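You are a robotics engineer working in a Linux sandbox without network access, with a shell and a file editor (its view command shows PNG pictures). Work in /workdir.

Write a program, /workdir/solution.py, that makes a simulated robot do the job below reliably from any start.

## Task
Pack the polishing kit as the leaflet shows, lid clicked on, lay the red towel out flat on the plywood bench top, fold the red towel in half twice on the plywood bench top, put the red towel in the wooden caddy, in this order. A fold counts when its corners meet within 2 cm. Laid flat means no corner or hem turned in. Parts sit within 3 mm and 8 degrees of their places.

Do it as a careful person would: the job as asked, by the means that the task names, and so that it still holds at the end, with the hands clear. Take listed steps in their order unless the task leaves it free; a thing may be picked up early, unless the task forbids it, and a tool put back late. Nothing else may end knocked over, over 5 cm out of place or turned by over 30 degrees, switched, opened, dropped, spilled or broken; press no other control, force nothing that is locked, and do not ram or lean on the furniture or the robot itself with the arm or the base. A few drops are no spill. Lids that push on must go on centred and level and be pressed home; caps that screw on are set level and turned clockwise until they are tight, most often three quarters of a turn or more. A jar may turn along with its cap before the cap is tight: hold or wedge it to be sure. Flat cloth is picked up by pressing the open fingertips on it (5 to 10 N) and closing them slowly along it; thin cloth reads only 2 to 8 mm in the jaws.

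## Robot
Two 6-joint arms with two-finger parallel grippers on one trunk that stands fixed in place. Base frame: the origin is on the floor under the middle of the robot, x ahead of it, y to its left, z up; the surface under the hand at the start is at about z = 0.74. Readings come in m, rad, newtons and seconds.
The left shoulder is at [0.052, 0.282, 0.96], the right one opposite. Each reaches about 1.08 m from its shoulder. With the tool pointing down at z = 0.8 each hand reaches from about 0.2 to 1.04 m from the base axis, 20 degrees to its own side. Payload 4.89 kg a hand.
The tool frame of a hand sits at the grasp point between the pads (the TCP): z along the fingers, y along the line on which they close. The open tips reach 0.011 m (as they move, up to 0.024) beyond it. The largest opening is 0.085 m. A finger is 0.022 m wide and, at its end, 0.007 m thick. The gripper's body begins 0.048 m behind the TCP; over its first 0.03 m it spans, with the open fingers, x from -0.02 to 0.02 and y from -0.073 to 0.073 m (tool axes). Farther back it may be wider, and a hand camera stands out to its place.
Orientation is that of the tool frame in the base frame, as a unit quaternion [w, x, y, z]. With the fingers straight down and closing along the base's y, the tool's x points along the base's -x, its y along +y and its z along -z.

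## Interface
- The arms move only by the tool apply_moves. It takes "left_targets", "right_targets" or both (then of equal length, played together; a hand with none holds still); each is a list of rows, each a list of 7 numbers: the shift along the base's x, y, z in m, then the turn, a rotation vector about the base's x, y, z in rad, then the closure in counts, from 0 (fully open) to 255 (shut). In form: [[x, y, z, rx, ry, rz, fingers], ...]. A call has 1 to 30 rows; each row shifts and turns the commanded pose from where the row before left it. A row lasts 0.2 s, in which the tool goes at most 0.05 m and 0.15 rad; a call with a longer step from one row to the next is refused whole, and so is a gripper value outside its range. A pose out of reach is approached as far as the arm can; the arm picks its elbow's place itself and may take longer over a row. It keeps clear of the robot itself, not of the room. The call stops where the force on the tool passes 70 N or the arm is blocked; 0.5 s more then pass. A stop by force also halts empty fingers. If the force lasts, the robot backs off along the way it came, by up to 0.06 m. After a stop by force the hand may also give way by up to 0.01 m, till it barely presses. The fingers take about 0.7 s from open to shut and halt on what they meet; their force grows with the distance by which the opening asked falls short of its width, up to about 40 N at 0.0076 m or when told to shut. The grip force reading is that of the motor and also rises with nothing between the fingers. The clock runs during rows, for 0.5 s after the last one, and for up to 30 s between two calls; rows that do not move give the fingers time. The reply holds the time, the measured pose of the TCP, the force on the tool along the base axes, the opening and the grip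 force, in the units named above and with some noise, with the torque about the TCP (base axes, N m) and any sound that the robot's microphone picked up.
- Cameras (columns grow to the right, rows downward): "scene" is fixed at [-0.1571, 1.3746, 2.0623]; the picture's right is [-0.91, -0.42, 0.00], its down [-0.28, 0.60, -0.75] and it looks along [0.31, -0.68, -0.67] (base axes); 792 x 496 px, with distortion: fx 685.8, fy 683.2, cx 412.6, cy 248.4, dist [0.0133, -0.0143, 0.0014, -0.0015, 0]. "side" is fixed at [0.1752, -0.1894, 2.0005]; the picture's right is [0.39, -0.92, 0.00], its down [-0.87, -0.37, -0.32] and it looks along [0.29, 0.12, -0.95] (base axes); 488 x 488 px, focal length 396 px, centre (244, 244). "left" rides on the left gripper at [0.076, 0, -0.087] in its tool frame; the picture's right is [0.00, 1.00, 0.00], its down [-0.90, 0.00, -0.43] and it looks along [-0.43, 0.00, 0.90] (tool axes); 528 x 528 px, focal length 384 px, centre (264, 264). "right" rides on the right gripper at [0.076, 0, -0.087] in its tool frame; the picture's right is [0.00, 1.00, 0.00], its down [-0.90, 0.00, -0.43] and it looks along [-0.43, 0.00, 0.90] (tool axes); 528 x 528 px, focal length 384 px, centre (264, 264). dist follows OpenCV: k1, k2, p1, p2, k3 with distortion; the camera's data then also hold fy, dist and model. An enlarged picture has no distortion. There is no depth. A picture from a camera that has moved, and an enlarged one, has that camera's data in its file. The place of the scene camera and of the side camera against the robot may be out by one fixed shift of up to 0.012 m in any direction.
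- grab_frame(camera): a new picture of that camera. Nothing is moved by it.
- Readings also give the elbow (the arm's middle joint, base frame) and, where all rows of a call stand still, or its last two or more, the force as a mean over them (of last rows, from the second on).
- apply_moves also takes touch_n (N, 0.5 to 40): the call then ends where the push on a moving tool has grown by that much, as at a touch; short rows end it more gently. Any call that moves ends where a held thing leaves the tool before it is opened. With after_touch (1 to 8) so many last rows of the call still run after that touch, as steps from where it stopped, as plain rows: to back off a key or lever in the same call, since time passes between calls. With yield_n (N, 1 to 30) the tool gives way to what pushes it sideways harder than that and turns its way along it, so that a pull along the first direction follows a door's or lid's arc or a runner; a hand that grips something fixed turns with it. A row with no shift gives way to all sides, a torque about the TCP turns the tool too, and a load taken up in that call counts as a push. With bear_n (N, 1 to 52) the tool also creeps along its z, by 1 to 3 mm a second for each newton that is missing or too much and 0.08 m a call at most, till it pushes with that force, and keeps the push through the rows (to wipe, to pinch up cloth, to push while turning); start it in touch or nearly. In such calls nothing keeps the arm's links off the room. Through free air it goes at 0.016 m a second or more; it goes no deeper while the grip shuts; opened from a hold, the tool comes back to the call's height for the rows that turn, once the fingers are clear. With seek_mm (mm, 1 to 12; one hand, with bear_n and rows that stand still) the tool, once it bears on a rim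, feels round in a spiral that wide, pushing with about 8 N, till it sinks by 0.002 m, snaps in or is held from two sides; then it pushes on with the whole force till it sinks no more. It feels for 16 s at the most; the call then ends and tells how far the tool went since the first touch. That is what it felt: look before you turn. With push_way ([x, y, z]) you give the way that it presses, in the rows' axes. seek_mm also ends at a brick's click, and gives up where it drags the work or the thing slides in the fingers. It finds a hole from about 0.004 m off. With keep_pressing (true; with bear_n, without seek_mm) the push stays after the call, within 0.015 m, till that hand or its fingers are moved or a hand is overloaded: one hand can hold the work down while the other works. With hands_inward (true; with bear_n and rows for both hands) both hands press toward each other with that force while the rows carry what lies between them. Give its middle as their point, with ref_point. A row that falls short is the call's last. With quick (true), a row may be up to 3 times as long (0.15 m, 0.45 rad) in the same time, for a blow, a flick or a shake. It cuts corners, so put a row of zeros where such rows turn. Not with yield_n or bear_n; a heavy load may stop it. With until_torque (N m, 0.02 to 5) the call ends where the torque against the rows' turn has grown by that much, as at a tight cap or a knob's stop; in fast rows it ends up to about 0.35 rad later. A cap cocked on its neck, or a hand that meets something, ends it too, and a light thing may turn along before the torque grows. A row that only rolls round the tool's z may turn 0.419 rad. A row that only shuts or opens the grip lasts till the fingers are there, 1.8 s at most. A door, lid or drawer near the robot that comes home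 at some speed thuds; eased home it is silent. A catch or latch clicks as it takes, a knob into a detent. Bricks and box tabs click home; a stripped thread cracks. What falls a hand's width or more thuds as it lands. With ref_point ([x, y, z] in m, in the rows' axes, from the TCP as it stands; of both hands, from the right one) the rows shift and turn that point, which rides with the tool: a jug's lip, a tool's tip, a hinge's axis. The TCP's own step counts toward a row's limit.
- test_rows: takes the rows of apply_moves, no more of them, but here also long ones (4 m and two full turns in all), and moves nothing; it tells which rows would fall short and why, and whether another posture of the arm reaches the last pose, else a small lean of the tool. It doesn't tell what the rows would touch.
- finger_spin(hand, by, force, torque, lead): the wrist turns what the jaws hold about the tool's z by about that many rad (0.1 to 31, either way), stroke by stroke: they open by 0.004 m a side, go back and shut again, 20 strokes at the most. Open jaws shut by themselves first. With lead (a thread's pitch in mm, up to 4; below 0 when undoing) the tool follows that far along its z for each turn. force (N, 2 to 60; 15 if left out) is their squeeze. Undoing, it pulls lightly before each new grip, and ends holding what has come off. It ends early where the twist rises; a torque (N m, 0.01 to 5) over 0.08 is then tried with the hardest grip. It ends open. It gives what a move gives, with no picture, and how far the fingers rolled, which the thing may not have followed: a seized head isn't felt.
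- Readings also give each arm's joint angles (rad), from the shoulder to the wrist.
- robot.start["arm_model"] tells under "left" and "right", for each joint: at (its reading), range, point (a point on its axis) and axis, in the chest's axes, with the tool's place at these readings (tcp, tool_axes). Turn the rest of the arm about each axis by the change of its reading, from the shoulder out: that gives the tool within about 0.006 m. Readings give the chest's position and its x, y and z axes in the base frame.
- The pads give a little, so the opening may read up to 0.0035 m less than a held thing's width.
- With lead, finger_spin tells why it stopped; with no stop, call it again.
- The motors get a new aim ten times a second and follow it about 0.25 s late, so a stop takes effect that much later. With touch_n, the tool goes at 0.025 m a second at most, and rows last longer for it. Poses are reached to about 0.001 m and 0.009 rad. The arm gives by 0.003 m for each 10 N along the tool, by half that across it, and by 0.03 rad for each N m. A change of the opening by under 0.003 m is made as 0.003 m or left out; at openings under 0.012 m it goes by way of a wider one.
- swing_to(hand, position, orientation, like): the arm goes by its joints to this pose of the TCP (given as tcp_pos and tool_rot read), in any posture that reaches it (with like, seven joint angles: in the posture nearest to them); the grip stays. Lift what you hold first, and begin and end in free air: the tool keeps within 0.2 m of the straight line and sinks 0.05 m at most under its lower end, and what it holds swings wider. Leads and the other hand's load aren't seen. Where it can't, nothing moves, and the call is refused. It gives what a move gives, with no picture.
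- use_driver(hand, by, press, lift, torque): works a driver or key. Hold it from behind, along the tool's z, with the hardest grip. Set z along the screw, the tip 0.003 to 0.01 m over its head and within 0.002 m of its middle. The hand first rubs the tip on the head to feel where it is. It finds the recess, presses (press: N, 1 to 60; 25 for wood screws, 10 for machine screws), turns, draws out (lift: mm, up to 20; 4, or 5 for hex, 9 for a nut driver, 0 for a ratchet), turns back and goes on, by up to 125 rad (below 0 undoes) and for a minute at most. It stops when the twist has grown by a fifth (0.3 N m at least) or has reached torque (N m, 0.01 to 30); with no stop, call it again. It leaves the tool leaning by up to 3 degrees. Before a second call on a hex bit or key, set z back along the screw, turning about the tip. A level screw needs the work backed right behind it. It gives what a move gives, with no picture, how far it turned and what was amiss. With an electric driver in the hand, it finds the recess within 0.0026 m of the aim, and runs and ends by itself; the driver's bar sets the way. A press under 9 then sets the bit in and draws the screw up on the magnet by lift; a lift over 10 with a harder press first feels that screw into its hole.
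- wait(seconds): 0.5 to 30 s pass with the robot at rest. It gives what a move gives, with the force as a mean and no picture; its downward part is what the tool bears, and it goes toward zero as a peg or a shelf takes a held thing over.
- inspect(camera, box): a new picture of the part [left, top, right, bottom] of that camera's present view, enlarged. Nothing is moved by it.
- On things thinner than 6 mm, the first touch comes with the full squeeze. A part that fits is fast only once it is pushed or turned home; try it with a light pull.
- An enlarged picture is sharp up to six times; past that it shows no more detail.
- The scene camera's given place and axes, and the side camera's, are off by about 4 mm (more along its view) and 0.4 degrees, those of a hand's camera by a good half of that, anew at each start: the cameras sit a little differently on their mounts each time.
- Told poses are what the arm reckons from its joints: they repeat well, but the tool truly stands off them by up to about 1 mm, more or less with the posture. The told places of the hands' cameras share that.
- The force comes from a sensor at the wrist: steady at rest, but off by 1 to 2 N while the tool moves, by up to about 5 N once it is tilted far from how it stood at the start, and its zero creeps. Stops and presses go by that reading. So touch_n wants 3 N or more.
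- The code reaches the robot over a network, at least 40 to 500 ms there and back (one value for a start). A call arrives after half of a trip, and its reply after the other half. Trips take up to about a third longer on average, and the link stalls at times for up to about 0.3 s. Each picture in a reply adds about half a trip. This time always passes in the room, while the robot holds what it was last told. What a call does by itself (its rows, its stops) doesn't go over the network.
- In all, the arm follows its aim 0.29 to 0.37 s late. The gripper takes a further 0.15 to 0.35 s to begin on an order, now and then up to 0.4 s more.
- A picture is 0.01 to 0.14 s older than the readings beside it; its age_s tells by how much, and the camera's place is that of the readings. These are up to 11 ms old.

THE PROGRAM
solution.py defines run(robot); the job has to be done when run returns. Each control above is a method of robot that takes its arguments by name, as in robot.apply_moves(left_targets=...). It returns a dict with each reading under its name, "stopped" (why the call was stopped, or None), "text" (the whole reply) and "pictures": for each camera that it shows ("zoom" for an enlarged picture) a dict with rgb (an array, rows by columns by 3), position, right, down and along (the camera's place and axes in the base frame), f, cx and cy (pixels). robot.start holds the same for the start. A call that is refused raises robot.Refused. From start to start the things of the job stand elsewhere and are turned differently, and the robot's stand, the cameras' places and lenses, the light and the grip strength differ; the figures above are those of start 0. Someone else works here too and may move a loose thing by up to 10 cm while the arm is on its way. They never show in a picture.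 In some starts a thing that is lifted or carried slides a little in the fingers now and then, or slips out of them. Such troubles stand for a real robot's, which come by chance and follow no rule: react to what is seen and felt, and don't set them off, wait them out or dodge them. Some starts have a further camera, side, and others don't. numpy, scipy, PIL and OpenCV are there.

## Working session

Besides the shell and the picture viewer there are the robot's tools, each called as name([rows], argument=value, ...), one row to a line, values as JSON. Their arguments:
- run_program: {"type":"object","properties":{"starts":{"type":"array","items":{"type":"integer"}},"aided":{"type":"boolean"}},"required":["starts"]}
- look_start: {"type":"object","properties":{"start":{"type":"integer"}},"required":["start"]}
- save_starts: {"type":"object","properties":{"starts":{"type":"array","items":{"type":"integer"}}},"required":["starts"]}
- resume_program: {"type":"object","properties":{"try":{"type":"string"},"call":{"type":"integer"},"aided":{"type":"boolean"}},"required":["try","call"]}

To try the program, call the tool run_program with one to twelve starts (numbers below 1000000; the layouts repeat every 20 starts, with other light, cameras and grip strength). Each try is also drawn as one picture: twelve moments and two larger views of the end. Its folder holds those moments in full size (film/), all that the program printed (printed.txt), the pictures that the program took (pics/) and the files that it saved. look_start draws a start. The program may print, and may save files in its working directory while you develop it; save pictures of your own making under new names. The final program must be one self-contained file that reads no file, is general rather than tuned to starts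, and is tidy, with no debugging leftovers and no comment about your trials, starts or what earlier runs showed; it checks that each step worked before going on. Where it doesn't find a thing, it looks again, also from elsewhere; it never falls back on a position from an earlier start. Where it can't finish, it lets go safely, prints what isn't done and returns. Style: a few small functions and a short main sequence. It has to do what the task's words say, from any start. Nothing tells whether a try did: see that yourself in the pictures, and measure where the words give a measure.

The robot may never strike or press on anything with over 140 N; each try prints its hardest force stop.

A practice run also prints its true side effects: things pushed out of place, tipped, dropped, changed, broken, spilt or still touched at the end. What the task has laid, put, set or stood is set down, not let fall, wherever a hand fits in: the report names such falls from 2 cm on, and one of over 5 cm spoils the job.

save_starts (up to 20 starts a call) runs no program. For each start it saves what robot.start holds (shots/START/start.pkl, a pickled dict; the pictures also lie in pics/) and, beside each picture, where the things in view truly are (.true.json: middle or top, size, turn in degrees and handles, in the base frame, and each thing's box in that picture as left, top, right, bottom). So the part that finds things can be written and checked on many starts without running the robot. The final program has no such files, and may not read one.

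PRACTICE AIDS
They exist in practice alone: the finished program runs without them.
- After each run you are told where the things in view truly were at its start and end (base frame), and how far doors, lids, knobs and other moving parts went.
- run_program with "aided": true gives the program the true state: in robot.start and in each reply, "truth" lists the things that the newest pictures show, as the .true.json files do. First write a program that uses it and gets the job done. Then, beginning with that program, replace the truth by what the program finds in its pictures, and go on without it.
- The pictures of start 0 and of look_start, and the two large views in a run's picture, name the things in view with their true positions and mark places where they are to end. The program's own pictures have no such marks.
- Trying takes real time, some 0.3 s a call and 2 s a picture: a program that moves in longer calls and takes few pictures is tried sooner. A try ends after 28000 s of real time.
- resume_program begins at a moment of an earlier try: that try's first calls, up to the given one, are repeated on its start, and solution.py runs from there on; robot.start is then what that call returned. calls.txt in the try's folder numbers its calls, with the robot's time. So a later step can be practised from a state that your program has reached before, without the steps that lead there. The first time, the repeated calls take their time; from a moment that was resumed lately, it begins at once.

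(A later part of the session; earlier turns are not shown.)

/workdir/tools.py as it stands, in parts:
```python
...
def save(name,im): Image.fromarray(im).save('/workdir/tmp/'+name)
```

```bash
cd /workdir && cat src/c_kit.py; cat devlib.py exp.py
```

```text
# ---------------------------------------------------------------- finding the kit

class Job:
    """The robot and all that it has found out."""

    def __init__(self, robot):
        self.robot, self.arms, self.room = robot, Arms(robot), Room()
        self.mounts = {hand: np.zeros(6) for hand in HANDS}
        self.packed = []
        self.grip = None

    def look(self, hand=RIGHT):
        return View(self.robot.grab_frame(camera=hand)["pictures"][hand], self.mounts[hand])

    def look_from(self, pose):
        self.arms.travel({RIGHT: pose}, 0.125, rest=2, width=OPEN)
        return self.look()


def in_sight(view, point):
    column, row = view.pixel(point)
    return 25 < column < 503 and 15 < row < (430 if abs(column - 264) < 70 else 300)


def find_part(view, room, part):
    """The part's foot and axis as this picture shows them, or None."""
    fits = []
    for spot in spots(view, part.key, 0.6 * part.height):
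        if in_sight(view, spot) and room.front < spot[0] < room.leaflet + 0.03 and spot[1] > room.wall:
            on_tin = part is LID and TIN in room.places and np.linalg.norm((spot - room.places[TIN][0])[:2]) < 0.03
            ground = at(spot, SOCKET_FLOOR + 0.026 if on_tin else room.level(spot))
            score, foot = fit_part(view, part, ground, reach=25)
            fits.append((score + 0.05, foot, UP))
            if part is not LID and 0.1 < score < 0.8:
                fits.append(fit_lying(view, part, ground))
    if part is STICK and TIN in room.places:
        fits = [fit for fit in fits if np.linalg.norm(fit[1] + fit[2] * 0.025 - room.places[TIN][0] - 0.025 * UP) > 0.03]
    fits = [fit for fit in fits if fit[1][0] < room.leaflet - 0.012]
    score, *place = max(fits, key=lambda fit: fit[0], default=(0,))
    return place if score > part.sure else None


def notice_parts(job, view):
    """Note where this picture shows the loose parts; give those that it shows."""
    seen = []
    for part in KIT[len(job.packed):]:
        if place := find_part(view, job.room, part):
            job.room.places[part] = place
            seen.append(part)
    return seen


def survey(job):
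    """Look over the bench from several places until the caddy and all loose parts are found."""
    room, views = job.room, []
    room.caddy, room.places, room.towel = None, {}, []
    for ahead, y, z, yaw in [(0.15, -0.3, 1.2, 0), (0.1, 0, 1.17, 0), (0.22, -0.18, 1.15, 0.7),
                             (0.04, -0.35, 1.15, 0), (0.1, 0.08, 1.08, 0.6)]:
        views.append(job.look_from((room.front + ahead, y, z, yaw, -0.05, 0)))
        if room.caddy is None and (found := find_caddy(views[-1]))[0] > 0.6:
            room.caddy = found[1]
            room.places.update({part: (seat_of(room, part), UP) for part in job.packed})
        notice_parts(job, views[-1])
        cloth = views[-1].chart(views[-1].shares["towel"], (0, -1), (60, 90), 0.02)
        room.towel += list(0.02 * np.argwhere(cloth > 0.9) - (0, 1))
        if room.caddy is not None and len(room.places) == len(KIT):
            return views
    missing = ["caddy"] if room.caddy is None else [part.name for part in KIT if part not in room.places]
    raise Trouble("cannot see the " + " and the ".join(missing))


def calibrate_camera(job):
    """Look at the tin with the hand turned several ways, to learn how the camera really sits."""
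    views, (foot, _) = survey(job), job.room.places[TIN]
    for yaw in (-1.6, 1.6, 0):
        options = [(posed(foot, (0.02, 0, 0.14), (turn, lean, 0)), 0.03 * abs(lean) + 0.004 * abs(turn - yaw))
                   for turn, lean in product(YAWS, LEANS)]
        views.append(job.look_from(job.room.best_pose(RIGHT, options, OPEN)[0]))
    fits = [(view, *fit_part(view, TIN, foot)) for view in views]
    tops = [(view, place + TIN.height * UP) for view, score, place in fits if score > 0.7]
    if min(score for _, score, _ in fits[-3:]) < 0.7 or np.ptp([top for _, top in tops], axis=0).max() > 0.015:
        raise Trouble("the tin did not stay in one place")
    job.mounts[RIGHT] = calibrate([(view, view.pixel(top), top[2]) for view, top in tops])


# ---------------------------------------------------------------- handling the kit

YAWS = np.arange(-2.2, 2.21, 0.2)
LEANS = np.arange(-0.6, 0.61, 0.1)


@dataclass
class Grip:
    """A part in the right hand: its foot and its axis in the tool frame."""
    part: Part
    foot: np.ndarray
    axis: np.ndarray

    @classmethod
    def at(cls, part, place, pose):
        back = attitude(pose[3:]).inv()
        return cls(part, back.apply(place[0] - pose[:3]), back.apply(place[1].copy()))

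    def place(self, pose):
        turn = attitude(pose[3:])
        return pose[:3] + turn.apply(self.foot), turn.apply(self.axis)

    def upright(self, foot, yaw):
        """The pose that stands the part on this point."""
        return posed(foot, self.foot, (yaw, np.arctan2(self.axis[0], -self.axis[2]), 0))


def grasp_pose(part, place, angles):
    """The pose that has the fingertips on both sides of the part."""
    foot, axis = place
    corner = 0.011 * abs(np.sin(angles[1]))
    if axis[2] > 0.5:
        tips = foot + (part.grip + corner) * UP
    else:
        tips = foot + axis * (0.5 * part.height - 0.002) + (0.003 + corner - part.radius) * UP
    return posed(tips, (0, 0, tip_reach(2 * part.radius)), angles)


def seat_of(room, part):
    """Where the part's foot is to end."""
    return at(from_caddy(room.caddy, [part.socket, SOCKET_ROW]), SOCKET_FLOOR + 0.022 * (part is LID))


def plan_seating(room, part):
    """Angles of the hand for taking the standing part and for seating it, with one lean for both."""
    plans = []
    for lean in LEANS:
        (take, first), (put, second) = [
            room.best_pose(RIGHT, [(grasp_pose(part, place, (yaw, lean, 0)), 0.002 * abs(yaw)) for yaw in YAWS],
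                           2 * part.radius + spare, ignore)
            for place, spare, ignore in [(room.places[part], 0.016, [part]),
                                         ((seat_of(room, part), UP), 0.008, [part, TIN, "caddy"])]]
        plans.append((min(first, second) + 0.2 * (first + second) - 0.025 * abs(lean), take[3:], put[3:]))
    return max(plans, key=lambda plan: plan[0])[1:]


def sight_seat(job, part, angles):
    """Look at the part's socket, or at the tin for the lid, from close by."""
    seat = seat_of(job.room, part)
    view = job.look_from(shifted(grasp_pose(part, (seat, UP), angles), 0.09 * UP))
    if part is LID:
        score, middle = fit_part(view, TIN, at(seat, SOCKET_FLOOR), reach=20, sunk=BLOCK_TOP - SOCKET_FLOOR)
    else:
        score, middle = fit_socket(view, part, seat[:2])
    if score < 0.55:
        raise Trouble(f"the place for the {part.name} is not where it was")
    job.room.caddy[:2] += middle[:2] - seat[:2]


def take(job, part, angles):
    """Come down on the part in stages, looking at it each time, and grip it."""
    arms, room, width = job.arms, job.room, 2 * part.radius + 0.016
    for over in (0.1, 0.06):
        before = room.places[part]
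        pose = shifted(grasp_pose(part, before, angles), over * UP)
        if part not in notice_parts(job, job.look_from(pose)):
            raise Trouble(f"the {part.name} is not where it was")
        if np.abs(np.subtract(room.places[part], before) / [[0.012], [0.4]]).max() > 1:
            raise Trouble(f"the {part.name} has moved")
    pose = grasp_pose(part, room.places[part], angles)
    arms.go(RIGHT, shifted(pose, 0.06 * UP), width=width, rest=2)
    if not (arms.go(RIGHT, pose, step=0.01, touch_n=4) and arms.settle(RIGHT, pose)):
        raise Trouble(f"the way down to the {part.name} is blocked")
    score, foot = fit_part(job.look(), part, *room.places[part], reach=25)
    if score < 0.6 * part.sure or np.linalg.norm(foot - room.places[part][0]) > 0.005:
        raise Trouble(f"the {part.name} is not between the fingers")
    arms.jaws([RIGHT], 2 * part.radius - 0.003, rows=3)
    arms.jaws([RIGHT], 2 * part.radius - 0.016, rows=3)
    if abs(arms.width(RIGHT) - 2 * part.radius + 0.002) > 0.006:
        raise Trouble(f"the {part.name} is not in the hand")
    job.grip = Grip.at(part, room.places.pop(part), pose)
    job.grip.foot[1] = 0


def lift_needed(room, grip, pose):
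    """How far the pose must rise for hand and part to clear what is under and beside them."""
    (foot, axis), radius = grip.place(pose), grip.part.radius
    ends = np.array([foot, foot + axis * grip.part.height]) + radius * abs(axis[2]) * UP
    balls = np.r_[hand_balls(pose, 2 * radius), np.c_[ends, [radius] * 2]]
    lifts = [np.where(aside < balls[:, 3] + 0.012, balls[:, 3] + 0.008 - above, -1)
             for aside, above in room.obstacles(balls)]
    return max(np.max(lifts), BENCH + room.level(foot) + 0.004 - (balls[-2:, 2] - radius).min(),
               BENCH + 0.003 - (balls[:-2, 2] - balls[:-2, 3]).min())


def carry(job, goal):
    """Bring the held part over the goal, slowly and no higher than the things on the way need."""
    room, grip, start, routes = job.room, job.grip, job.arms.pose(RIGHT), []
    way = goal - start
    count = 3 + int(max(np.linalg.norm(way[:2]) / 0.015, np.abs(way[3:]).sum() / 0.12))
    share = np.linspace(0, 1, count)
    for bulge, skew in [(0, 1), *product((-0.16, -0.1, -0.05, 0.05, 0.1, 0.16), (0.6, 1.6))]:
        poses = start + np.outer(share, way)
        poses[:, :2] += np.outer(bulge * np.sin(np.pi * share ** skew), across(heading(bearing(way))))
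        heights = poses[:, 2] + [lift_needed(room, grip, pose) for pose in poses]
        heights[-1] = max(heights[-1], goal[2])
        steps = np.abs(np.subtract.outer(range(count), range(count)))
        poses[:, 2] = (heights - 0.012 * np.maximum(steps - 1, 0)).max(axis=1)
        feet = np.array([grip.place(pose)[0] for pose in poses])
        tight = min(min(room.clearance(RIGHT, pose, 2 * grip.part.radius) for pose in poses[1:-1:2]),
                    feet[1:, 0].min() - room.front - 0.03, 0)
        length = np.linalg.norm(np.diff(poses[:, :2], axis=0), axis=1).sum()
        routes.append((length * (np.mean(feet[:, 2]) - BENCH + 0.03) - tight, poses))
    if not job.arms.go(RIGHT, *min(routes, key=lambda route: route[0])[1], goal, step=0.024, rest=1):
        raise Trouble(f"the {grip.part.name} slipped out")


def lower(job, pose, force):
    """Come straight down until something bears; give how far over the pose that was."""
    job.arms.go(RIGHT, shifted(pose, -0.007 * UP), step=0.002, touch_n=force)
    return job.arms.pose(RIGHT)[2] - pose[2]


def let_go(job):
    """Open the right hand a little and lift it clear."""
    arms, job.grip = job.arms, None
    arms.jaws([RIGHT], min(OPEN, arms.width(RIGHT) + 0.012), rows=3)
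    for _ in range(2):
        if arms.raise_by([RIGHT], max(0, BENCH + 0.125 - arms.pose(RIGHT)[2]), step=0.02):
            break


def free_spot(room, near):
    """A clear place on the bench, in easy reach and not far from this point."""
    points = np.array([at(xy) for xy in product(np.arange(room.front + 0.12, min(room.leaflet - 0.15, 0.76), 0.02),
                                                np.arange(room.wall + 0.25, 0.05, 0.02))])
    gaps = [aside for aside, _ in room.obstacles(points, ["caddy"])]
    gaps.append((np.abs(to_caddy(room.caddy, points[:, :2])) - CADDY_HALF).max(axis=1))
    gaps += [np.linalg.norm(points[:, :2] - point, axis=1) + 0.03 for point in room.towel]
    return points[np.argmax(np.minimum(np.min(gaps, axis=0), 0.09) - 0.1 * np.linalg.norm(points - near, axis=1))]


def set_aside(job, standing=True):
    """Put the held part down at a clear place, on its foot or on its side as it is."""
    grip, pose = job.grip, job.arms.pose(RIGHT)
    spot, middle = free_spot(job.room, pose[:3]), grip.foot + grip.axis * grip.part.height / 2
    if standing:
        options = [(grip.upright(spot, yaw), 0.002 * abs(yaw - pose[3])) for yaw in YAWS]
    else:
        options = [(posed(spot + grip.part.radius * UP, middle, (yaw, pose[4], 0)), 0.002 * abs(abs(yaw) - 1))
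                   for yaw in YAWS]
    goal, _ = job.room.best_pose(RIGHT, options, 2 * grip.part.radius + 0.012)
    carry(job, shifted(goal, 0.008 * UP))
    note("aside", lower(job, goal, 5), goal)
    let_go(job)
    job.room.caddy = None


def stand_up(job, part):
    """Stand a fallen part on its foot, or else lay it where there is room to do that."""
    room, place, width = job.room, job.room.places[part], 2 * part.radius + 0.016
    yaws = [yaw for yaw in bearing(place[1]) + np.pi * np.arange(-1, 2) if abs(yaw) < 2.3]
    options = [(grasp_pose(part, place, (yaw, 1.07 if heading(yaw) @ place[1][:2] > 0 else -0.5, 0)), 0) for yaw in yaws]
    pose, worth = room.best_pose(RIGHT, options, width, [part])
    if worth < 0.004:
        options = [(grasp_pose(part, place, (yaw, lean, 0)), 0.02 * abs(lean)) for yaw, lean in product(yaws, LEANS)]
        pose, _ = room.best_pose(RIGHT, options, width, [part])
    note("stand", part, place[0], place[1], worth, pose)
    take(job, part, pose[3:])
    set_aside(job, standing=worth >= 0.004)


def seat_part(job, yaw):
    """Carry the held part to its seat and set it in."""
    arms, grip, part = job.arms, job.grip, job.grip.part
    home = grip.upright(seat_of(job.room, part), yaw)
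    above = shifted(home, (0.017 if part is LID else 0.023) * UP)
    carry(job, above)
    view, (foot, axis) = job.look(), grip.place(arms.pose(RIGHT))
    inhand(job, view, grip)
    if not caddy_stays(view, job.room.caddy):
        raise Trouble("the caddy has moved")
    if np.linalg.norm(fit_part(view, part, foot, axis, reach=40)[1] - foot) > 0.005:
        raise Trouble(f"the {part.name} has slid in the fingers")
    arms.settle(RIGHT, above)
    short = lower(job, home, 12)
    note("down", part, short)
    if short > 0.004:
        arms.jaws([RIGHT], arms.asked[RIGHT], rows=2, bear_n=12, seek_mm=4, push_way=[0, 0, -1])
        note("seek", part, arms.pose(RIGHT)[:3] - home[:3])
        if arms.pose(RIGHT)[2] - home[2] > 0.008:
            raise Trouble(f"the {part.name} does not go in")
        job.room.caddy[:2] += 0.5 * (arms.pose(RIGHT) - home)[:2]
    let_go(job)


def press_home(job, part, angles):
    """Feel with the fingertips whether the part sits at its depth; the lid is pressed until it clicks."""
    arms, width = job.arms, 0.026 if part in (TIN, LID) else 0.0
    pose = posed(seat_of(job.room, part) + part.height * UP, (0, 0, tip_reach(width)), angles)
    pose[2] += 0.011 * abs(np.sin(angles[1]))
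    arms.travel({RIGHT: shifted(pose, 0.025 * UP)}, 0.125, width=width, rest=2)
    proud = lower(job, pose, 5)
    note("top", part, proud)
    for force in (35, 48):
        if part is LID and -0.005 < proud < 0.006 and (force == 35 or not arms.clicked):
            arms.jaws([RIGHT], width, rows=8, bear_n=force, push_way=[0, 0, -1])
    arms.raise_by([RIGHT], 0.006, step=0.003)
    let_go(job)
    return -0.005 < proud < 0.006 and (part is not LID or arms.clicked)


def pack(job, part):
    """One try at getting the part into its place, or at least to where it can be taken."""
    room, (foot, axis) = job.room, job.room.places[part]
    if axis[2] < 0.5:
        return stand_up(job, part)
    taking, putting = plan_seating(room, part)
    if room.level(foot) < BLOCK_TOP:
        sight_seat(job, part, putting)
        job.arms.clicked = False
        take(job, part, taking)
        seat_part(job, putting[0])
        if not press_home(job, part, putting):
            raise Trouble(f"the {part.name} does not sit in its place")
    elif np.linalg.norm((foot - seat_of(room, part))[:2]) > 0.012 or not press_home(job, part, putting):
        take(job, part, taking)
        return set_aside(job)
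    room.places[part] = (seat_of(room, part), UP)
    job.packed.append(part)


def put_away(job):
    """After a mishap, set down whatever is still held; all must then be looked for afresh."""
    try:
        if job.grip and job.arms.width(RIGHT) > 2 * job.grip.part.radius - 0.008:
            set_aside(job)
    except Trouble as trouble:
        print("Also:", trouble)
    let_go(job)
    job.room.caddy = None


def pack_kit(job):
    job.arms.move({LEFT: [PARKED[LEFT]], RIGHT: [(0.48, -0.3, 1.2, 0, 0, 0)]}, rest=1)
    find_edges(job.look(), job.room)
    for _ in range(20):
        try:
            if not job.mounts[RIGHT].any():
                calibrate_camera(job)
            if job.room.caddy is None:
                survey(job)
            pack(job, KIT[len(job.packed)])
        except Trouble as trouble:
            print("Trying again:", trouble)
            put_away(job)
        if len(job.packed) == len(KIT):
            return
    raise Trouble(f"the {KIT[len(job.packed)].name} is not in its place")


import pickle
np.set_printoptions(precision=4, suppress=True, linewidth=150)
def thing(truth,name,key='centre'):
    truth=truth['things'] if isinstance(truth,dict) else truth
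    return next((t for t in truth if t['name']==name and key in t),None)
def fmt(a):
    if isinstance(a,Part): return a.name
    if isinstance(a,np.ndarray): return str((a*1000).round(1) if np.abs(a).max()<0.2 else a.round(2))
    if isinstance(a,float): return f'{a:.3f}'
    return str(a)
class Spy:
    n=0
    def __init__(s,r): s.r=r; s.start=r.start; s.Refused=r.Refused
    def __getattr__(s,k):
        def f(**a):
            Spy.n+=1; o=getattr(s.r,k)(**a); Spy.last=o
            snd=[l for l in o['text'].split('\n') if any(w in l.lower() for w in ('sound','hear','click','thud'))]
            if snd or (o['stopped'] and 'touch_n' not in a): note('!',k,o['stopped'],[x[:120] for x in snd])
            return o
        return f
def note(*a): print(f'#{Spy.n}',*map(fmt,a))
TRUE={'wax tin':'wax tin','tin lid':'tin lid','brush':'round waxing brush','phial':'phial of polish','wax stick':'carnauba stick'}
def inhand(job,view,grip):
    pose=job.arms.pose(RIGHT); foot,axis=grip.place(pose); back=attitude(pose[3:]).inv()
    sc,f=fit_part(view,grip.part,foot,axis,reach=30)
    t=thing(Spy.last['truth'],TRUE[grip.part.name]) if 'truth' in Spy.last else None
    if np.linalg.norm(f-foot)>0.003 or (t and np.linalg.norm(np.array(t["centre"])-foot-axis*grip.part.height/2)>0.002): note("inhand",grip.part,float(sc),back.apply(f-foot),*( ('true',back.apply(np.array(t['centre'])-foot-axis*grip.part.height/2),np.diff(t['foot_top_z'])) if t else ()))
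def run(robot):
    job=Job(Spy(robot)); arms=job.arms; room=job.room
    job.arms.move({LEFT: [PARKED[LEFT]], RIGHT: [(0.48, -0.3, 1.2, 0, 0, 0)]}, rest=1)
    find_edges(job.look(), job.room); calibrate_camera(job)
    rng=np.random.default_rng(int(room.front*1000)+int(abs(room.caddy[2])*100))
    for part in (BRUSH,PHIAL,STICK):   # test set-up: tip each tall part over
      try:
        a,_=plan_seating(room,part); take(job,part,a)
        spot=free_spot(room,arms.pose(RIGHT)[:3])
        if part is PHIAL: spot=at(from_caddy(room.caddy,[0,-0.03]),0.005)
        g=job.grip.upright(spot+0.012*UP,rng.uniform(-1.5,1.5)); g=posed(spot+0.015*UP,job.grip.foot,(g[3],g[4]+0.65,0))
        carry(job,g); let_go(job)
      except Trouble as t: print(t); put_away(job)
      survey(job)
    note({p.name:np.round(v,3).tolist() for p,v in room.places.items()})
    pack_kit(job)
    job.look_from((job.room.front + 0.15, -0.3, 1.15, 0, 0, 0))
```

```bash
cd /workdir && cat lib0.py | head -250; cat tools.py vis.py sheet.py; ls runs; ls tmp | head -80
```

```text
import numpy as np, pickle, cv2, time
from scipy.spatial.transform import Rotation as R
np.set_printoptions(precision=4, suppress=True, linewidth=150)
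DOWN = R.from_quat([0,1,0,0])
Z0 = 0.74
def pose(yaw, pitch=0., roll=0.):
    # pitch>0: fingers point back towards the camera side (camera looks more straight down)
    return R.from_rotvec([0,0,yaw])*R.from_rotvec([roll,0,0])*R.from_rotvec([0,pitch,0])*DOWN
def reach(w):
    return 0.011+np.sqrt(0.0575**2-(0.037-(0.085-w)/2)**2)-0.044
def counts(w): return float(np.clip(255*(1-w/0.085),0,255))
class Rig:
    def __init__(s, robot):
        s.r=robot; s.s=robot.start; s.grip={h:(0 if s.s[h+'_grip_width']>0.08 else 255) for h in('left','right')}
        s.cmd={}; s.sync('left'); s.sync('right'); s.n=0
    def pos(s,h): return np.array(s.s[h+'_tcp_pos'])
    def rot(s,h):
        q=s.s[h+'_tool_rot']; return R.from_quat([*q[1:],q[0]])
    def sync(s,h): s.cmd[h]=(s.pos(h),s.rot(h))
    def show(s,h,tag=''):
        if tag or s.s['stopped'] or np.linalg.norm(s.pos(h)-s.cmd[h][0])>0.005: print(f"[{s.n}] {tag} {h[0]} p={s.pos(h)} F={s.s[h+'_force']} w={s.s[h+'_grip_width']}", *[l[:110] for l in s.s['text'].split('\n') if not l.startswith(('left','right','chest','time','stops so')) and 'changed by as much' not in l])
    def call(s,**kw):
        s.s=s.r.apply_moves(**kw); s.n+=1; return s.s
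    def path(s,paths,step=0.045,turn=0.14,grip=None,hold=0,tag='',**kw):
        """paths: {hand:[(p,rot or None),...]}"""
        rows={h:[] for h in paths}
        for h in paths: s.sync(h)
        for i in range(len(next(iter(paths.values())))):
            d={}
            for h in paths:
                p,r=paths[h][i]; p=s.cmd[h][0] if p is None else np.array(p,float); r=s.cmd[h][1] if r is None else r
                d[h]=(p-s.cmd[h][0],(r*s.cmd[h][1].inv()).as_rotvec()); s.cmd[h]=(p,r)
            n=int(max(max(np.linalg.norm(a)/step,np.linalg.norm(b)/turn) for a,b in d.values())-1e-9)+1
            for h in paths: rows[h]+=[[*(d[h][0]/n),*(d[h][1]/n)]]*n
        for h in paths:
            rows[h]+=[[0.]*6]*hold
            if grip is not None: s.grip[h]=grip
            rows[h]=[[float(x) for x in r]+[s.grip[h]] for r in rows[h]]
        N=len(rows[h])
        for i in range(0,N,30):
            s.call(**{h+'_targets':rows[h][i:i+30] for h in paths},**kw)
            if s.s['stopped']: break
        if s.s['stopped'] or 'bear_n' in kw:
            for h in paths: s.sync(h)
        for h in paths: s.show(h,tag)
    def go(s,h,p=None,r=None,**kw): s.path({h:[(p,r)]},**kw)
    def by(s,h,d,**kw): s.go(h,s.pos(h)+d,**kw)
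    def exact(s,h,p,r,**kw):
        s.go(h,p,r,hold=1,**kw)
        for _ in range(2):
            if np.linalg.norm(s.pos(h)-p)>0.0003: s.go(h,p,r,hold=1)
    def fingers(s,hs,g,n=1,tag='grip',**kw):
        hs=[hs] if isinstance(hs,str) else hs
        s.call(**{h+'_targets':[[0.]*6+[float(s.grip[h]+(g-s.grip[h])*(i+1)/n)] for i in range(n)] for h in hs},**kw)
        for h in hs:
            s.grip[h]=g
            if 'bear_n' in kw: s.sync(h)
            s.show(h,tag)
    def pic(s,cam):
        r=s.r.grab_frame(camera=cam); s.n+=1; s.truth=r.get('truth'); return r['pictures'][cam]
    def zoom(s,cam,box):
        r=s.r.inspect(camera=cam,box=[int(b) for b in box]); s.n+=1; s.truth=r.get('truth'); return r['pictures']['zoom']
    def zoom_at(s,cam,p,size):
        c=s.r.start['pictures'][cam]; u,v=project(c,p); h=size/np.linalg.norm(np.array(p)-c['position'])*c['f']/2
        H,W=c['rgb'].shape[:2]
        return s.zoom(cam,[max(u-h,0),max(v-h,0),min(u+h,W),min(v+h,H)])
    def look(s,h,xy,height=0.4,yaw=0.,pitch=0.445,**kw):
        r=pose(yaw,pitch); along=r.apply([-0.43,0,0.903]); c=np.array([xy[0],xy[1],Z0])-along*height/-along[2]
        s.go(h,c-r.apply([0.076,0,-0.087]),r,hold=1,**kw); return s.pic(h)
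def project(c,p):
    d=np.asarray(p)-c['position']; z=d@c['along']
    return np.stack([c['cx']+c['f']*(d@c['right'])/z, c['cy']+c.get('fy',c['f'])*(d@c['down'])/z],-1)
def thing(truth,name):
    truth=truth['things'] if isinstance(truth,dict) else truth
    return next((t for t in truth if t['name']==name and 'centre' in t),None)
def towel(g,tag=''):
    t=thing(g.truth,'red towel'); print('TOWEL',tag,t and (t['own_corners'],t['lies_open'],t['top_z'])); return t
def unit(v): v=np.asarray(v,float); return v/np.linalg.norm(v)
def wrap(a,p=np.pi): return (a+p/2)%p-p/2
TAB=np.array([[0.523, 0.196], [0.634, 0.195], [0.689, 0.226], [0.667, 0.217], [0.682, 0.221], [0.768, 0.096], [0.776, 0.108], [0.695, 0.205], [0.719, 0.257], [0.753, 0.137], [0.558, 0.226], [0.668, 0.24], [0.733, 0.164], [0.69, 0.194], [0.577, 0.262], [0.735, 0.186], [0.553, 0.244], [0.629, 0.244], [0.753, 0.157], [0.653, 0.263]])
def layout(t): return int(np.argmin(np.linalg.norm(TAB-t['centre'][:2],axis=1)))

def frame(zdir,ydir):
    z=unit(zdir); y=unit(np.asarray(ydir)-z*np.dot(ydir,z)); return R.from_matrix(np.stack([np.cross(y,z),y,z],1))
def v3(p,z=0.): return np.array([p[0],p[1],z])
def tipz(w=0.): return Z0+0.001+reach(w)
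def yaw_for(closing,pref=0.):
    "yaw whose jaws close along this direction, nearest to pref"
    return pref+wrap(np.arctan2(closing[1],closing[0])-np.pi/2-pref)
def pinch(g,spots,w=0.03,force=6,n=8):
    g.path({h:[(v3(p,0.86),pose(y))] for h,(p,y) in spots.items()},grip=counts(w))
    g.path({h:[(v3(p,tipz(w)+0.003),None)] for h,(p,y) in spots.items()},step=0.025)
    hs=list(spots)
    g.fingers(hs,counts(w),n=4,bear_n=force,tag='')
    g.fingers(hs,255,n=n,bear_n=force,tag='')
    print('pinch',[(g.s[h+'_grip_width'],g.s[h+'_force'][2],round(float(g.pos(h)[2]),4)) for h in hs])
def release(g,hs,w=0.035,up=0.1):
    g.fingers(hs,counts(w),n=3,tag='')
    g.path({h:[(g.cmd[h][0]+[0,0,0.03],None)] for h in hs},step=0.015)
    g.path({h:[(g.cmd[h][0]+[0,0,up],None)] for h in hs})
PARK={'left':[0.45,0.5,1.05],'right':[0.45,-0.35,1.05]}
def survey(g,m,h='left',tag=''):
    o='right' if h=='left' else 'left'
    g.go(o,PARK[o],pose(0)); g.grip[h]=0
    g.look(h,np.array(m[:2])+[0.07,0],0.52,pitch=0.); return towel(g,tag)

def stretch(h,p,r):
    "distance from shoulder to wrist 1; at most 0.817"
    sg=1 if h=='left' else -1
    z=r.apply([0,0,1]); w=np.asarray(p)-0.242*z-[0.06,0.42*sg,0.96]
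    a=np.arctan2(w[1],w[0])+sg*np.arcsin(min(1,0.134/np.hypot(w[0],w[1])))
    n=np.array([-np.sin(a),np.cos(a),0]); ax=unit(np.cross(z,n))
    q=w-0.1*ax; return np.linalg.norm(q-n*(q@n))
import json,pickle,numpy as np,cv2
def truth(s):
    T={}
    for c in ['scene','side','left','right']:
        try:
            for t in json.load(open(f'/workdir/shots/{s}/pics/000_{c}.true.json'))['things']:
                T[t['name']+('_top' if 'top' in t else '')]=t
        except FileNotFoundError: pass
    return T
def start(s): return pickle.load(open(f'/workdir/shots/{s}/start.pkl','rb'))
import glob
from PIL import Image
def load(path):
    c=json.load(open(path[:-4]+'.json')); c={k:(np.array(v) if isinstance(v,list) else v) for k,v in c.items()}
    c['rgb']=np.array(Image.open(path).convert('RGB')); return c
def pics(run,pat=''): return sorted(glob.glob(f'/workdir/runs/{run}*/pics/*{pat}*.png'))
def project(c,p):
    d=np.asarray(p)-c['position']; z=d@c['along']
    return np.stack([c['cx']+c['f']*(d@c['right'])/z, c['cy']+c.get('fy',c['f'])*(d@c['down'])/z],-1)
def rect(c,o,ux,uy,nx,ny,res,z):
    X,Y=np.meshgrid((np.arange(nx)-nx/2)*res,(np.arange(ny)-ny/2)*res)
    P=np.asarray(o)[:2]+X[...,None]*ux+Y[...,None]*uy; P=np.dstack([P,np.full(X.shape,z)])
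    uv=project(c,P).astype(np.float32)-0.5
    return cv2.remap(c['rgb'],uv[...,0],uv[...,1],cv2.INTER_LINEAR)
def save(name,im): Image.fromarray(im).save('/workdir/tmp/'+name)
import sys; sys.path.insert(0,'/workdir')
from tools import *
import glob as _g
for f in sorted(_g.glob('/workdir/src/[a-y]_*.py')): exec(compile(open(f).read(),f,'exec'))
np.set_printoptions(precision=4,suppress=True,linewidth=170)
TN=dict(zip(['wax tin','tin lid','round waxing brush','phial of polish','carnauba stick'],KIT))
def logs(pat='011'):
    for r in sorted(_g.glob(f'/workdir/runs/{pat}*')):
        s=int(r.split('start')[1]); yield s,truth(s),pickle.load(open(r+'/log.pkl','rb'))
PAL=dict(wood=(200,170,110),pale=(255,255,200),tray=(150,80,40),towel=(255,0,120),yellow=(255,255,0),grey=(180,200,255),black=(0,0,0),red=(255,0,0),brown=(70,30,0),green=(0,160,0))
def classes(v): return sum(v.shares[k][...,None]*np.array(c) for k,c in PAL.items()).astype(np.uint8)
import sys,glob
from PIL import Image,ImageDraw
# usage: sheet.py rundir pattern cols size [from [to]]
run=sorted(glob.glob(f'/workdir/runs/{sys.argv[1]}*'))[-1]
pats=sys.argv[2].split(','); cols=int(sys.argv[3]); sz=int(sys.argv[4])
lo=int(sys.argv[5]) if len(sys.argv)>5 else 1; hi=int(sys.argv[6]) if len(sys.argv)>6 else 9999
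fs=sorted(f for p in pats for f in glob.glob(f'{run}/pics/*{p}*.png') if lo<=int(f.split('/')[-1].split('_')[0])<=hi)
W=Image.new('RGB',(cols*sz,sz*((len(fs)+cols-1)//cols)))
for i,f in enumerate(fs):
    im=Image.open(f).convert('RGB'); im.thumbnail((sz,sz)); ImageDraw.Draw(im).text((3,3),f.split('/')[-1][:-4],fill=(0,255,255)); W.paste(im,((i%cols)*sz,(i//cols)*sz))
W.save('/workdir/tmp/sheet.png'); print(run,len(fs),W.size)
002_start0
003_start1
004_start1
004_start2
004_start7
004_start8
005_start1
005_start2
005_start7
005_start8
006_start1
006_start2
006_start7
006_start8
007_start1
007_start11
007_start2
007_start9
008_start0
011_start14
011_start24
011_start36
011_start43
011_start5
011_start52
011_start7
011_start9
012_start1
012_start14
012_start7
012_start8
013_start1
013_start14
013_start16
013_start7
014_start17
014_start2
014_start23
014_start30
a.png
cls.png
col.py
cols.pkl
layouts.png
leaf.png
prof.png
prof.py
r.png
s.png
scenes0.png
scenes1.png
scenes2.png
sheet.png
sides.png
t1.py
t2.py
t3.py
t4.py
t5.py
t6.py
t7.py
truth.txt
```

```bash
cd /workdir && for s in 1 7 14 16; do tail -3 runs/013_start$s/calls.txt; done; ls runs/013_start1 runs/013_start1/film; cat shots/1/pics/*left*.true.json | head -c 3000
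```

```text
116 226.2 s grab_frame
117 229.9 s apply_moves
118 230.3 s grab_frame
131 221.4 s grab_frame
132 225.0 s apply_moves
133 225.1 s grab_frame
160 348.5 s grab_frame
161 354.1 s apply_moves
162 354.5 s grab_frame
217 483.8 s grab_frame
218 488.0 s apply_moves
219 488.5 s grab_frame
runs/013_start1:
calls.txt
film
film.png
pics
printed.txt
solution.py

runs/013_start1/film:
00_0s.png
01_19s.png
02_30s.png
03_47s.png
04_66s.png
05_89s.png
06_102s.png
07_121s.png
08_147s.png
09_176s.png
10_196s.png
11_231s.png
{"time_s": 0.0, "things": [{"name": "wooden caddy", "centre": [0.749, -0.358, 0.755], "size": [0.236, 0.31, 0.03], "yaw": -2.0, "tilt": 0, "foot_top_z": [0.74, 0.77]}, {"name": "wax tin", "centre": [0.777, -0.127, 0.755], "size": [0.052, 0.052, 0.03], "yaw": -88.0, "tilt": 0, "foot_top_z": [0.74, 0.77], "box": [0, 270, 19, 322]}, {"name": "round waxing brush", "centre": [0.739, -0.043, 0.776], "size": [0.036, 0.036, 0.072], "yaw": 24.0, "tilt": 0, "foot_top_z": [0.74, 0.812], "box": [8, 238, 88, 309]}, {"name": "phial of polish", "centre": [0.561, -0.261, 0.776], "size": [0.028, 0.028, 0.072], "yaw": -47.0, "tilt": 0, "foot_top_z": [0.74, 0.812]}, {"name": "carnauba stick", "centre": [0.521, -0.15, 0.765], "size": [0.022, 0.022, 0.05], "yaw": 50.0, "tilt": 0, "foot_top_z": [0.74, 0.79]}, {"name": "tin lid", "centre": [0.668, -0.132, 0.745], "size": [0.057, 0.057, 0.01], "yaw": -139.0, "tilt": 0, "foot_top_z": [0.74, 0.75]}, {"name": "red towel", "centre": [0.634, 0.195, 0.744], "corners": [[0.48, 0.205, 0.748], [0.493, 0.013, 0.741], [0.797, 0.219, 0.748], [0.787, 0.369, 0.741]], "top_z": 0.765, "own_corners": [[0.594, 0.167, 0.742], [0.493, 0.013, 0.741], [0.634, 0.237, 0.742], [0.787, 0.369, 0.741]], "lies_open": 0.68, "box": [93, 0, 509, 311]}, {"name": "plywood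 bench top", "top": [0.79, -0.035, 0.74], "size": [1.19, 0.68], "yaw": -90.0}, {"name": "wooden caddy", "top": [0.748, -0.395, 0.745], "size": [0.22, 0.22], "yaw": -2.0}]}
```

```bash
cd /workdir && cat runs/007_start1/solution.py | sed -n '/^def stretch/,$p' | tail -n +8; cat runs/007_start1/printed.txt
```

```text
pinch [(0.0021, 6.4, 0.7656), (0.0021, 6.6, 0.7657)]
TOWEL  ([[0.532, 0.277, 0.741], [0.505, 0.012, 0.745], [0.743, 0.11, 0.741], [0.791, 0.354, 0.741]], 0.45, 0.787)
pinch [(0.0021, 6.6, 0.7656), (0.0021, 6.6, 0.7657)]
[16] pull l p=[0.4788 0.3195 0.7665] F=[0.0, -0.8, 0.5] w=0.0021
[16] pull r p=[0.7964 0.0674 0.7659] F=[-1.9, 0.6, 3.3] w=0.0021
TOWEL  ([[0.455, 0.337, 0.748], [0.511, 0.019, 0.741], [0.818, 0.048, 0.746], [0.775, 0.362, 0.741]], 0.9, 0.764)
sides [0.321  0.3229 0.3084 0.3169]
pinch [(0.0024, 5.0, 0.7656), (0.0024, 5.8, 0.7657)]
TOWEL  ([[0.66, 0.364, 0.741], [0.714, 0.041, 0.741], [0.718, 0.035, 0.748], [0.667, 0.357, 0.745]], 0.51, 0.761)
gaps 0.009899494936611674 0.007211102550927979
pinch [(0.0032, 6.5, 0.7661)]
[41]  r p=[0.5901 0.301  0.9442] F=[0.0, 0.0, -1.0] w=0.0032
[45]  r p=[0.6259 0.0807 0.7945] F=[0.0, 0.5, -0.4] w=0.0353
[46]  r p=[0.6262 0.0808 0.8949] F=[-0.1, -0.4, 0.0] w=0.0353
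[47]  r p=[ 0.4482 -0.3545  1.0427] F=[0.0, -0.4, -0.6] w=0.0353
TOWEL  ([[0.669, 0.25, 0.743], [0.67, 0.247, 0.742], [0.684, 0.232, 0.741], [0.683, 0.236, 0.75]], 0.27, 0.765)
```

View /workdir/runs/007_start1/film.png

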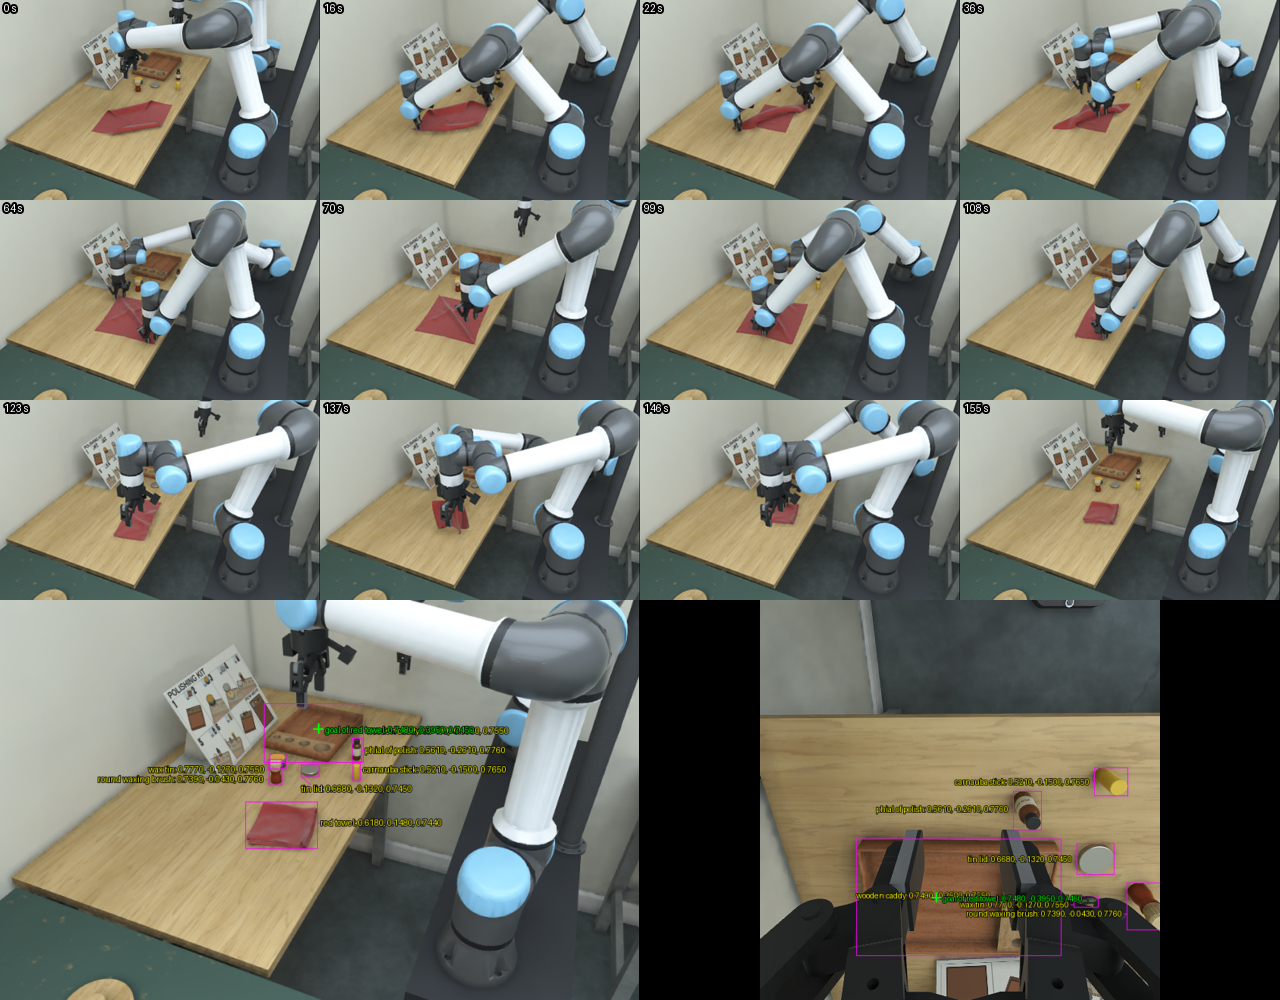

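View /workdir/tmp/layouts.png

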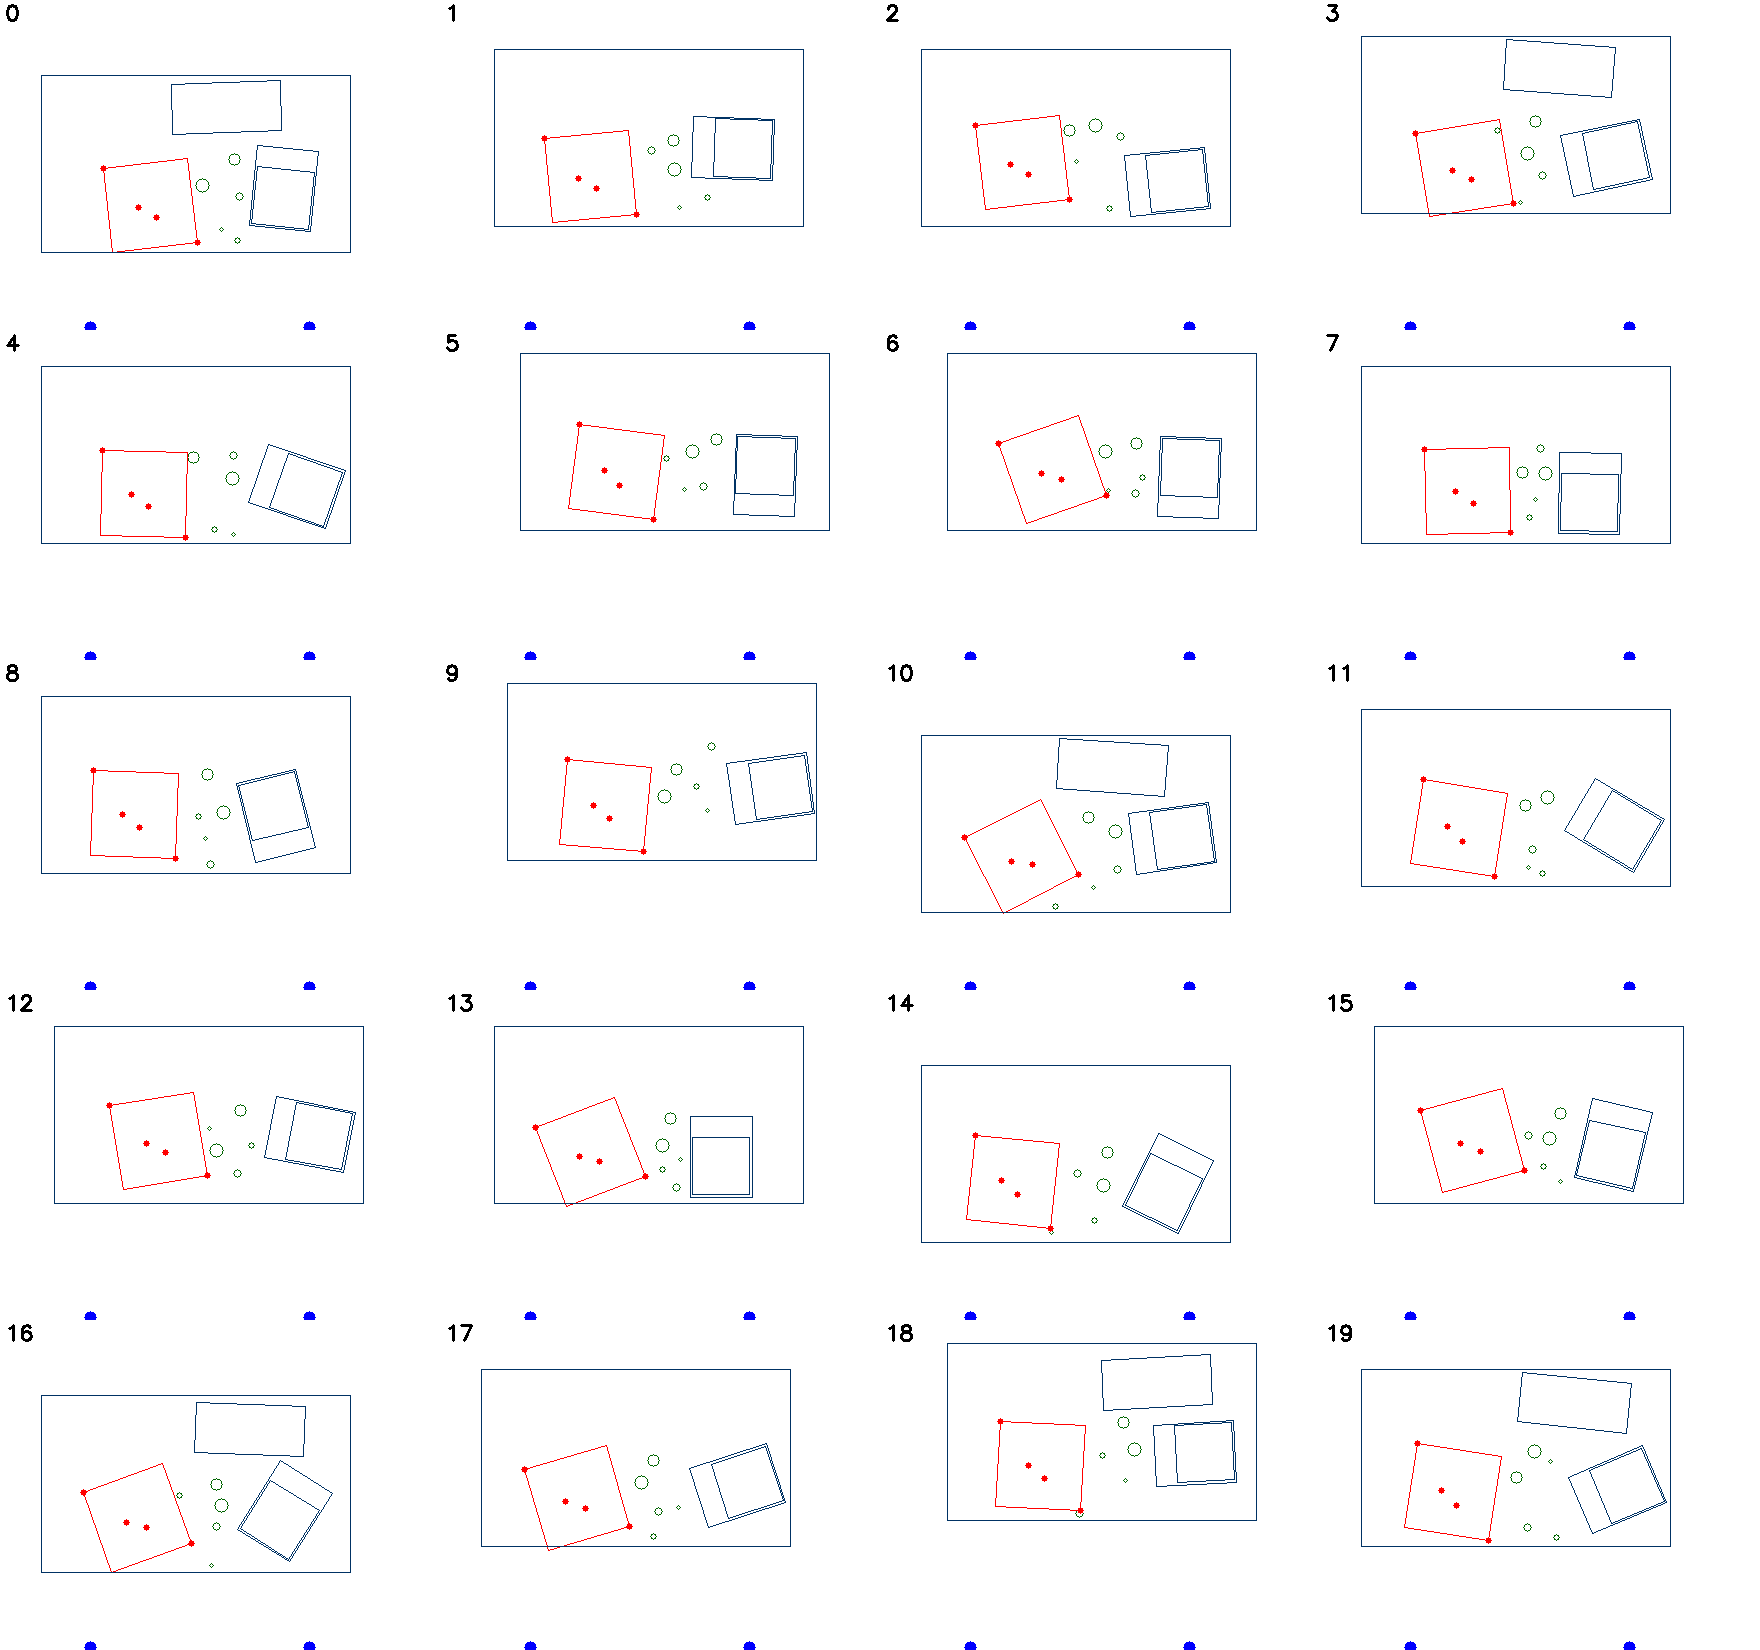

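```bash
cd /workdir && sed -n '/^def survey/,$p' runs/007_start1/solution.py; ls runs/007_start1/pics; python sheet.py 007_start1/ '' 3 500
```

```text
def survey(g,m,h='left',tag=''):
    o='right' if h=='left' else 'left'
    g.go(o,PARK[o],pose(0)); g.grip[h]=0
    g.look(h,np.array(m[:2])+[0.07,0],0.52,pitch=0.); return towel(g,tag)
def run(robot):
    g=Rig(robot); g.truth=robot.start['truth']; t=thing(g.truth,'red towel'); L=layout(t)
    C=lambda t:np.array(t['own_corners'])[:,:2]
    oc=C(t); m=(oc[1]+oc[3])/2; d=unit(oc[3]-oc[1]); n=np.array([-d[1],d[0]])
    def snap(): g.zoom_at('scene',[*m,0.78],0.6)
    lift,ratio,w2={1:(0.0,1.2,0.04),2:(0.03,1.0,0.06),9:(0.06,1.5,0.05),11:(0.015,1.2,0.03)}[L]
    both=['left','right']
    P={'left':oc[3]-0.035*d,'right':oc[1]+0.035*d}
    pinch(g,{h:(p,yaw_for(n)) for h,p in P.items()})
    g.path({h:[(v3(p,tipz()+0.14),None),(v3(p,tipz()+0.004),None)] for h,p in P.items()},step=0.02)
    release(g,both)
    oc=C(survey(g,m)); e=unit(oc[0]-oc[2]); m=(oc[0]+oc[2])/2
    P={'left':oc[0]-0.03*e,'right':oc[2]+0.03*e}
    pinch(g,{h:(p,yaw_for([-e[1],e[0]])) for h,p in P.items()})
    S={'left':1,'right':-1}
    g.path({h:[(v3(P[h],tipz()+0.004+lift),None),(v3(m+S[h]*e*0.2,tipz()+0.004+lift),None),(v3(m+S[h]*e*0.202,tipz()+0.003),None)] for h in both},step=0.015,tag='pull')
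    release(g,both)
    oc=C(survey(g,m)); m=oc.mean(0)
    print('sides',np.linalg.norm(oc-np.roll(oc,1,0),axis=1))
    a=(oc[0]+oc[3])/2; b=(oc[1]+oc[2])/2; v=unit(a-b); u=np.array([v[1],-v[0]])
    P={'left':a-0.02*v,'right':b+0.02*v}
    pinch(g,{h:(p,yaw_for(u)) for h,p in P.items()})
    H=0.185
    g.path({h:[(v3(p,tipz()+0.1),None),(v3(p+u*0.1*ratio,tipz()+H),None)] for h,p in P.items()},step=0.02,hold=3); snap()
    g.path({h:[(v3(p+u*(0.1-H)*ratio,tipz()+0.004),None)] for h,p in P.items()},step=0.015)
    release(g,both)
    t=survey(g,m); oc=C(t); print('gaps',np.linalg.norm(oc[0]-oc[3]),np.linalg.norm(oc[1]-oc[2]))
    a=(oc[0]+oc[3])/2; b=(oc[1]+oc[2])/2; v=unit(a-b); u=np.array([v[1],-v[0]])
    p=(a+b)/2-0.08*u
    pinch(g,{'right':(p,yaw_for(v))},w=w2) if g.go('left',PARK['left'],pose(0)) is None else 0
    g.path({'right':[(v3(p,tipz()+0.1),None),(v3(p+v*0.1*ratio,tipz()+H),None)]},step=0.02,hold=3); snap()
    g.go('right',v3(p+v*(0.1-H)*ratio,tipz()+0.006),step=0.015)
    release(g,['right'])
    t=survey(g,p)
000_left.json
000_left.png
000_right.json
000_right.png
000_scene.json
000_scene.png
000_side.json
000_side.png
015_left.json
015_left.png
030_left.json
030_left.png
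038_zoom.json
038_zoom.png
047_left.json
047_left.png
056_zoom.json
056_zoom.png
066_left.json
066_left.pngTraceback (most recent call last):
    fh = fp.fileno()
         ^^^^^^^^^
AttributeError: '_idat' object has no attribute 'fileno'

During handling of the above exception, another exception occurred:

Traceback (most recent call last):
  File "/workdir/sheet.py", line 11, in <module>
    W.save('/workdir/tmp/sheet.png'); print(run,len(fs),W.size)
    ~~~~~~^^^^^^^^^^^^^^^^^^^^^^^^^^
ValueError: cannot write empty image
```

```bash
cd /workdir && python - <<'E'
from PIL import Image
import glob
fs=sorted(glob.glob('runs/007_start1/pics/0[1-9]*.png'))
W=Image.new('RGB',(1584,1056))
for i,f in enumerate(fs):
    im=Image.open(f).convert('RGB'); im.thumbnail((528,528)); W.paste(im,((i%3)*528,(i//3)*528))
W.save('tmp/sheet.png')
E
```

```text
(no output)
```

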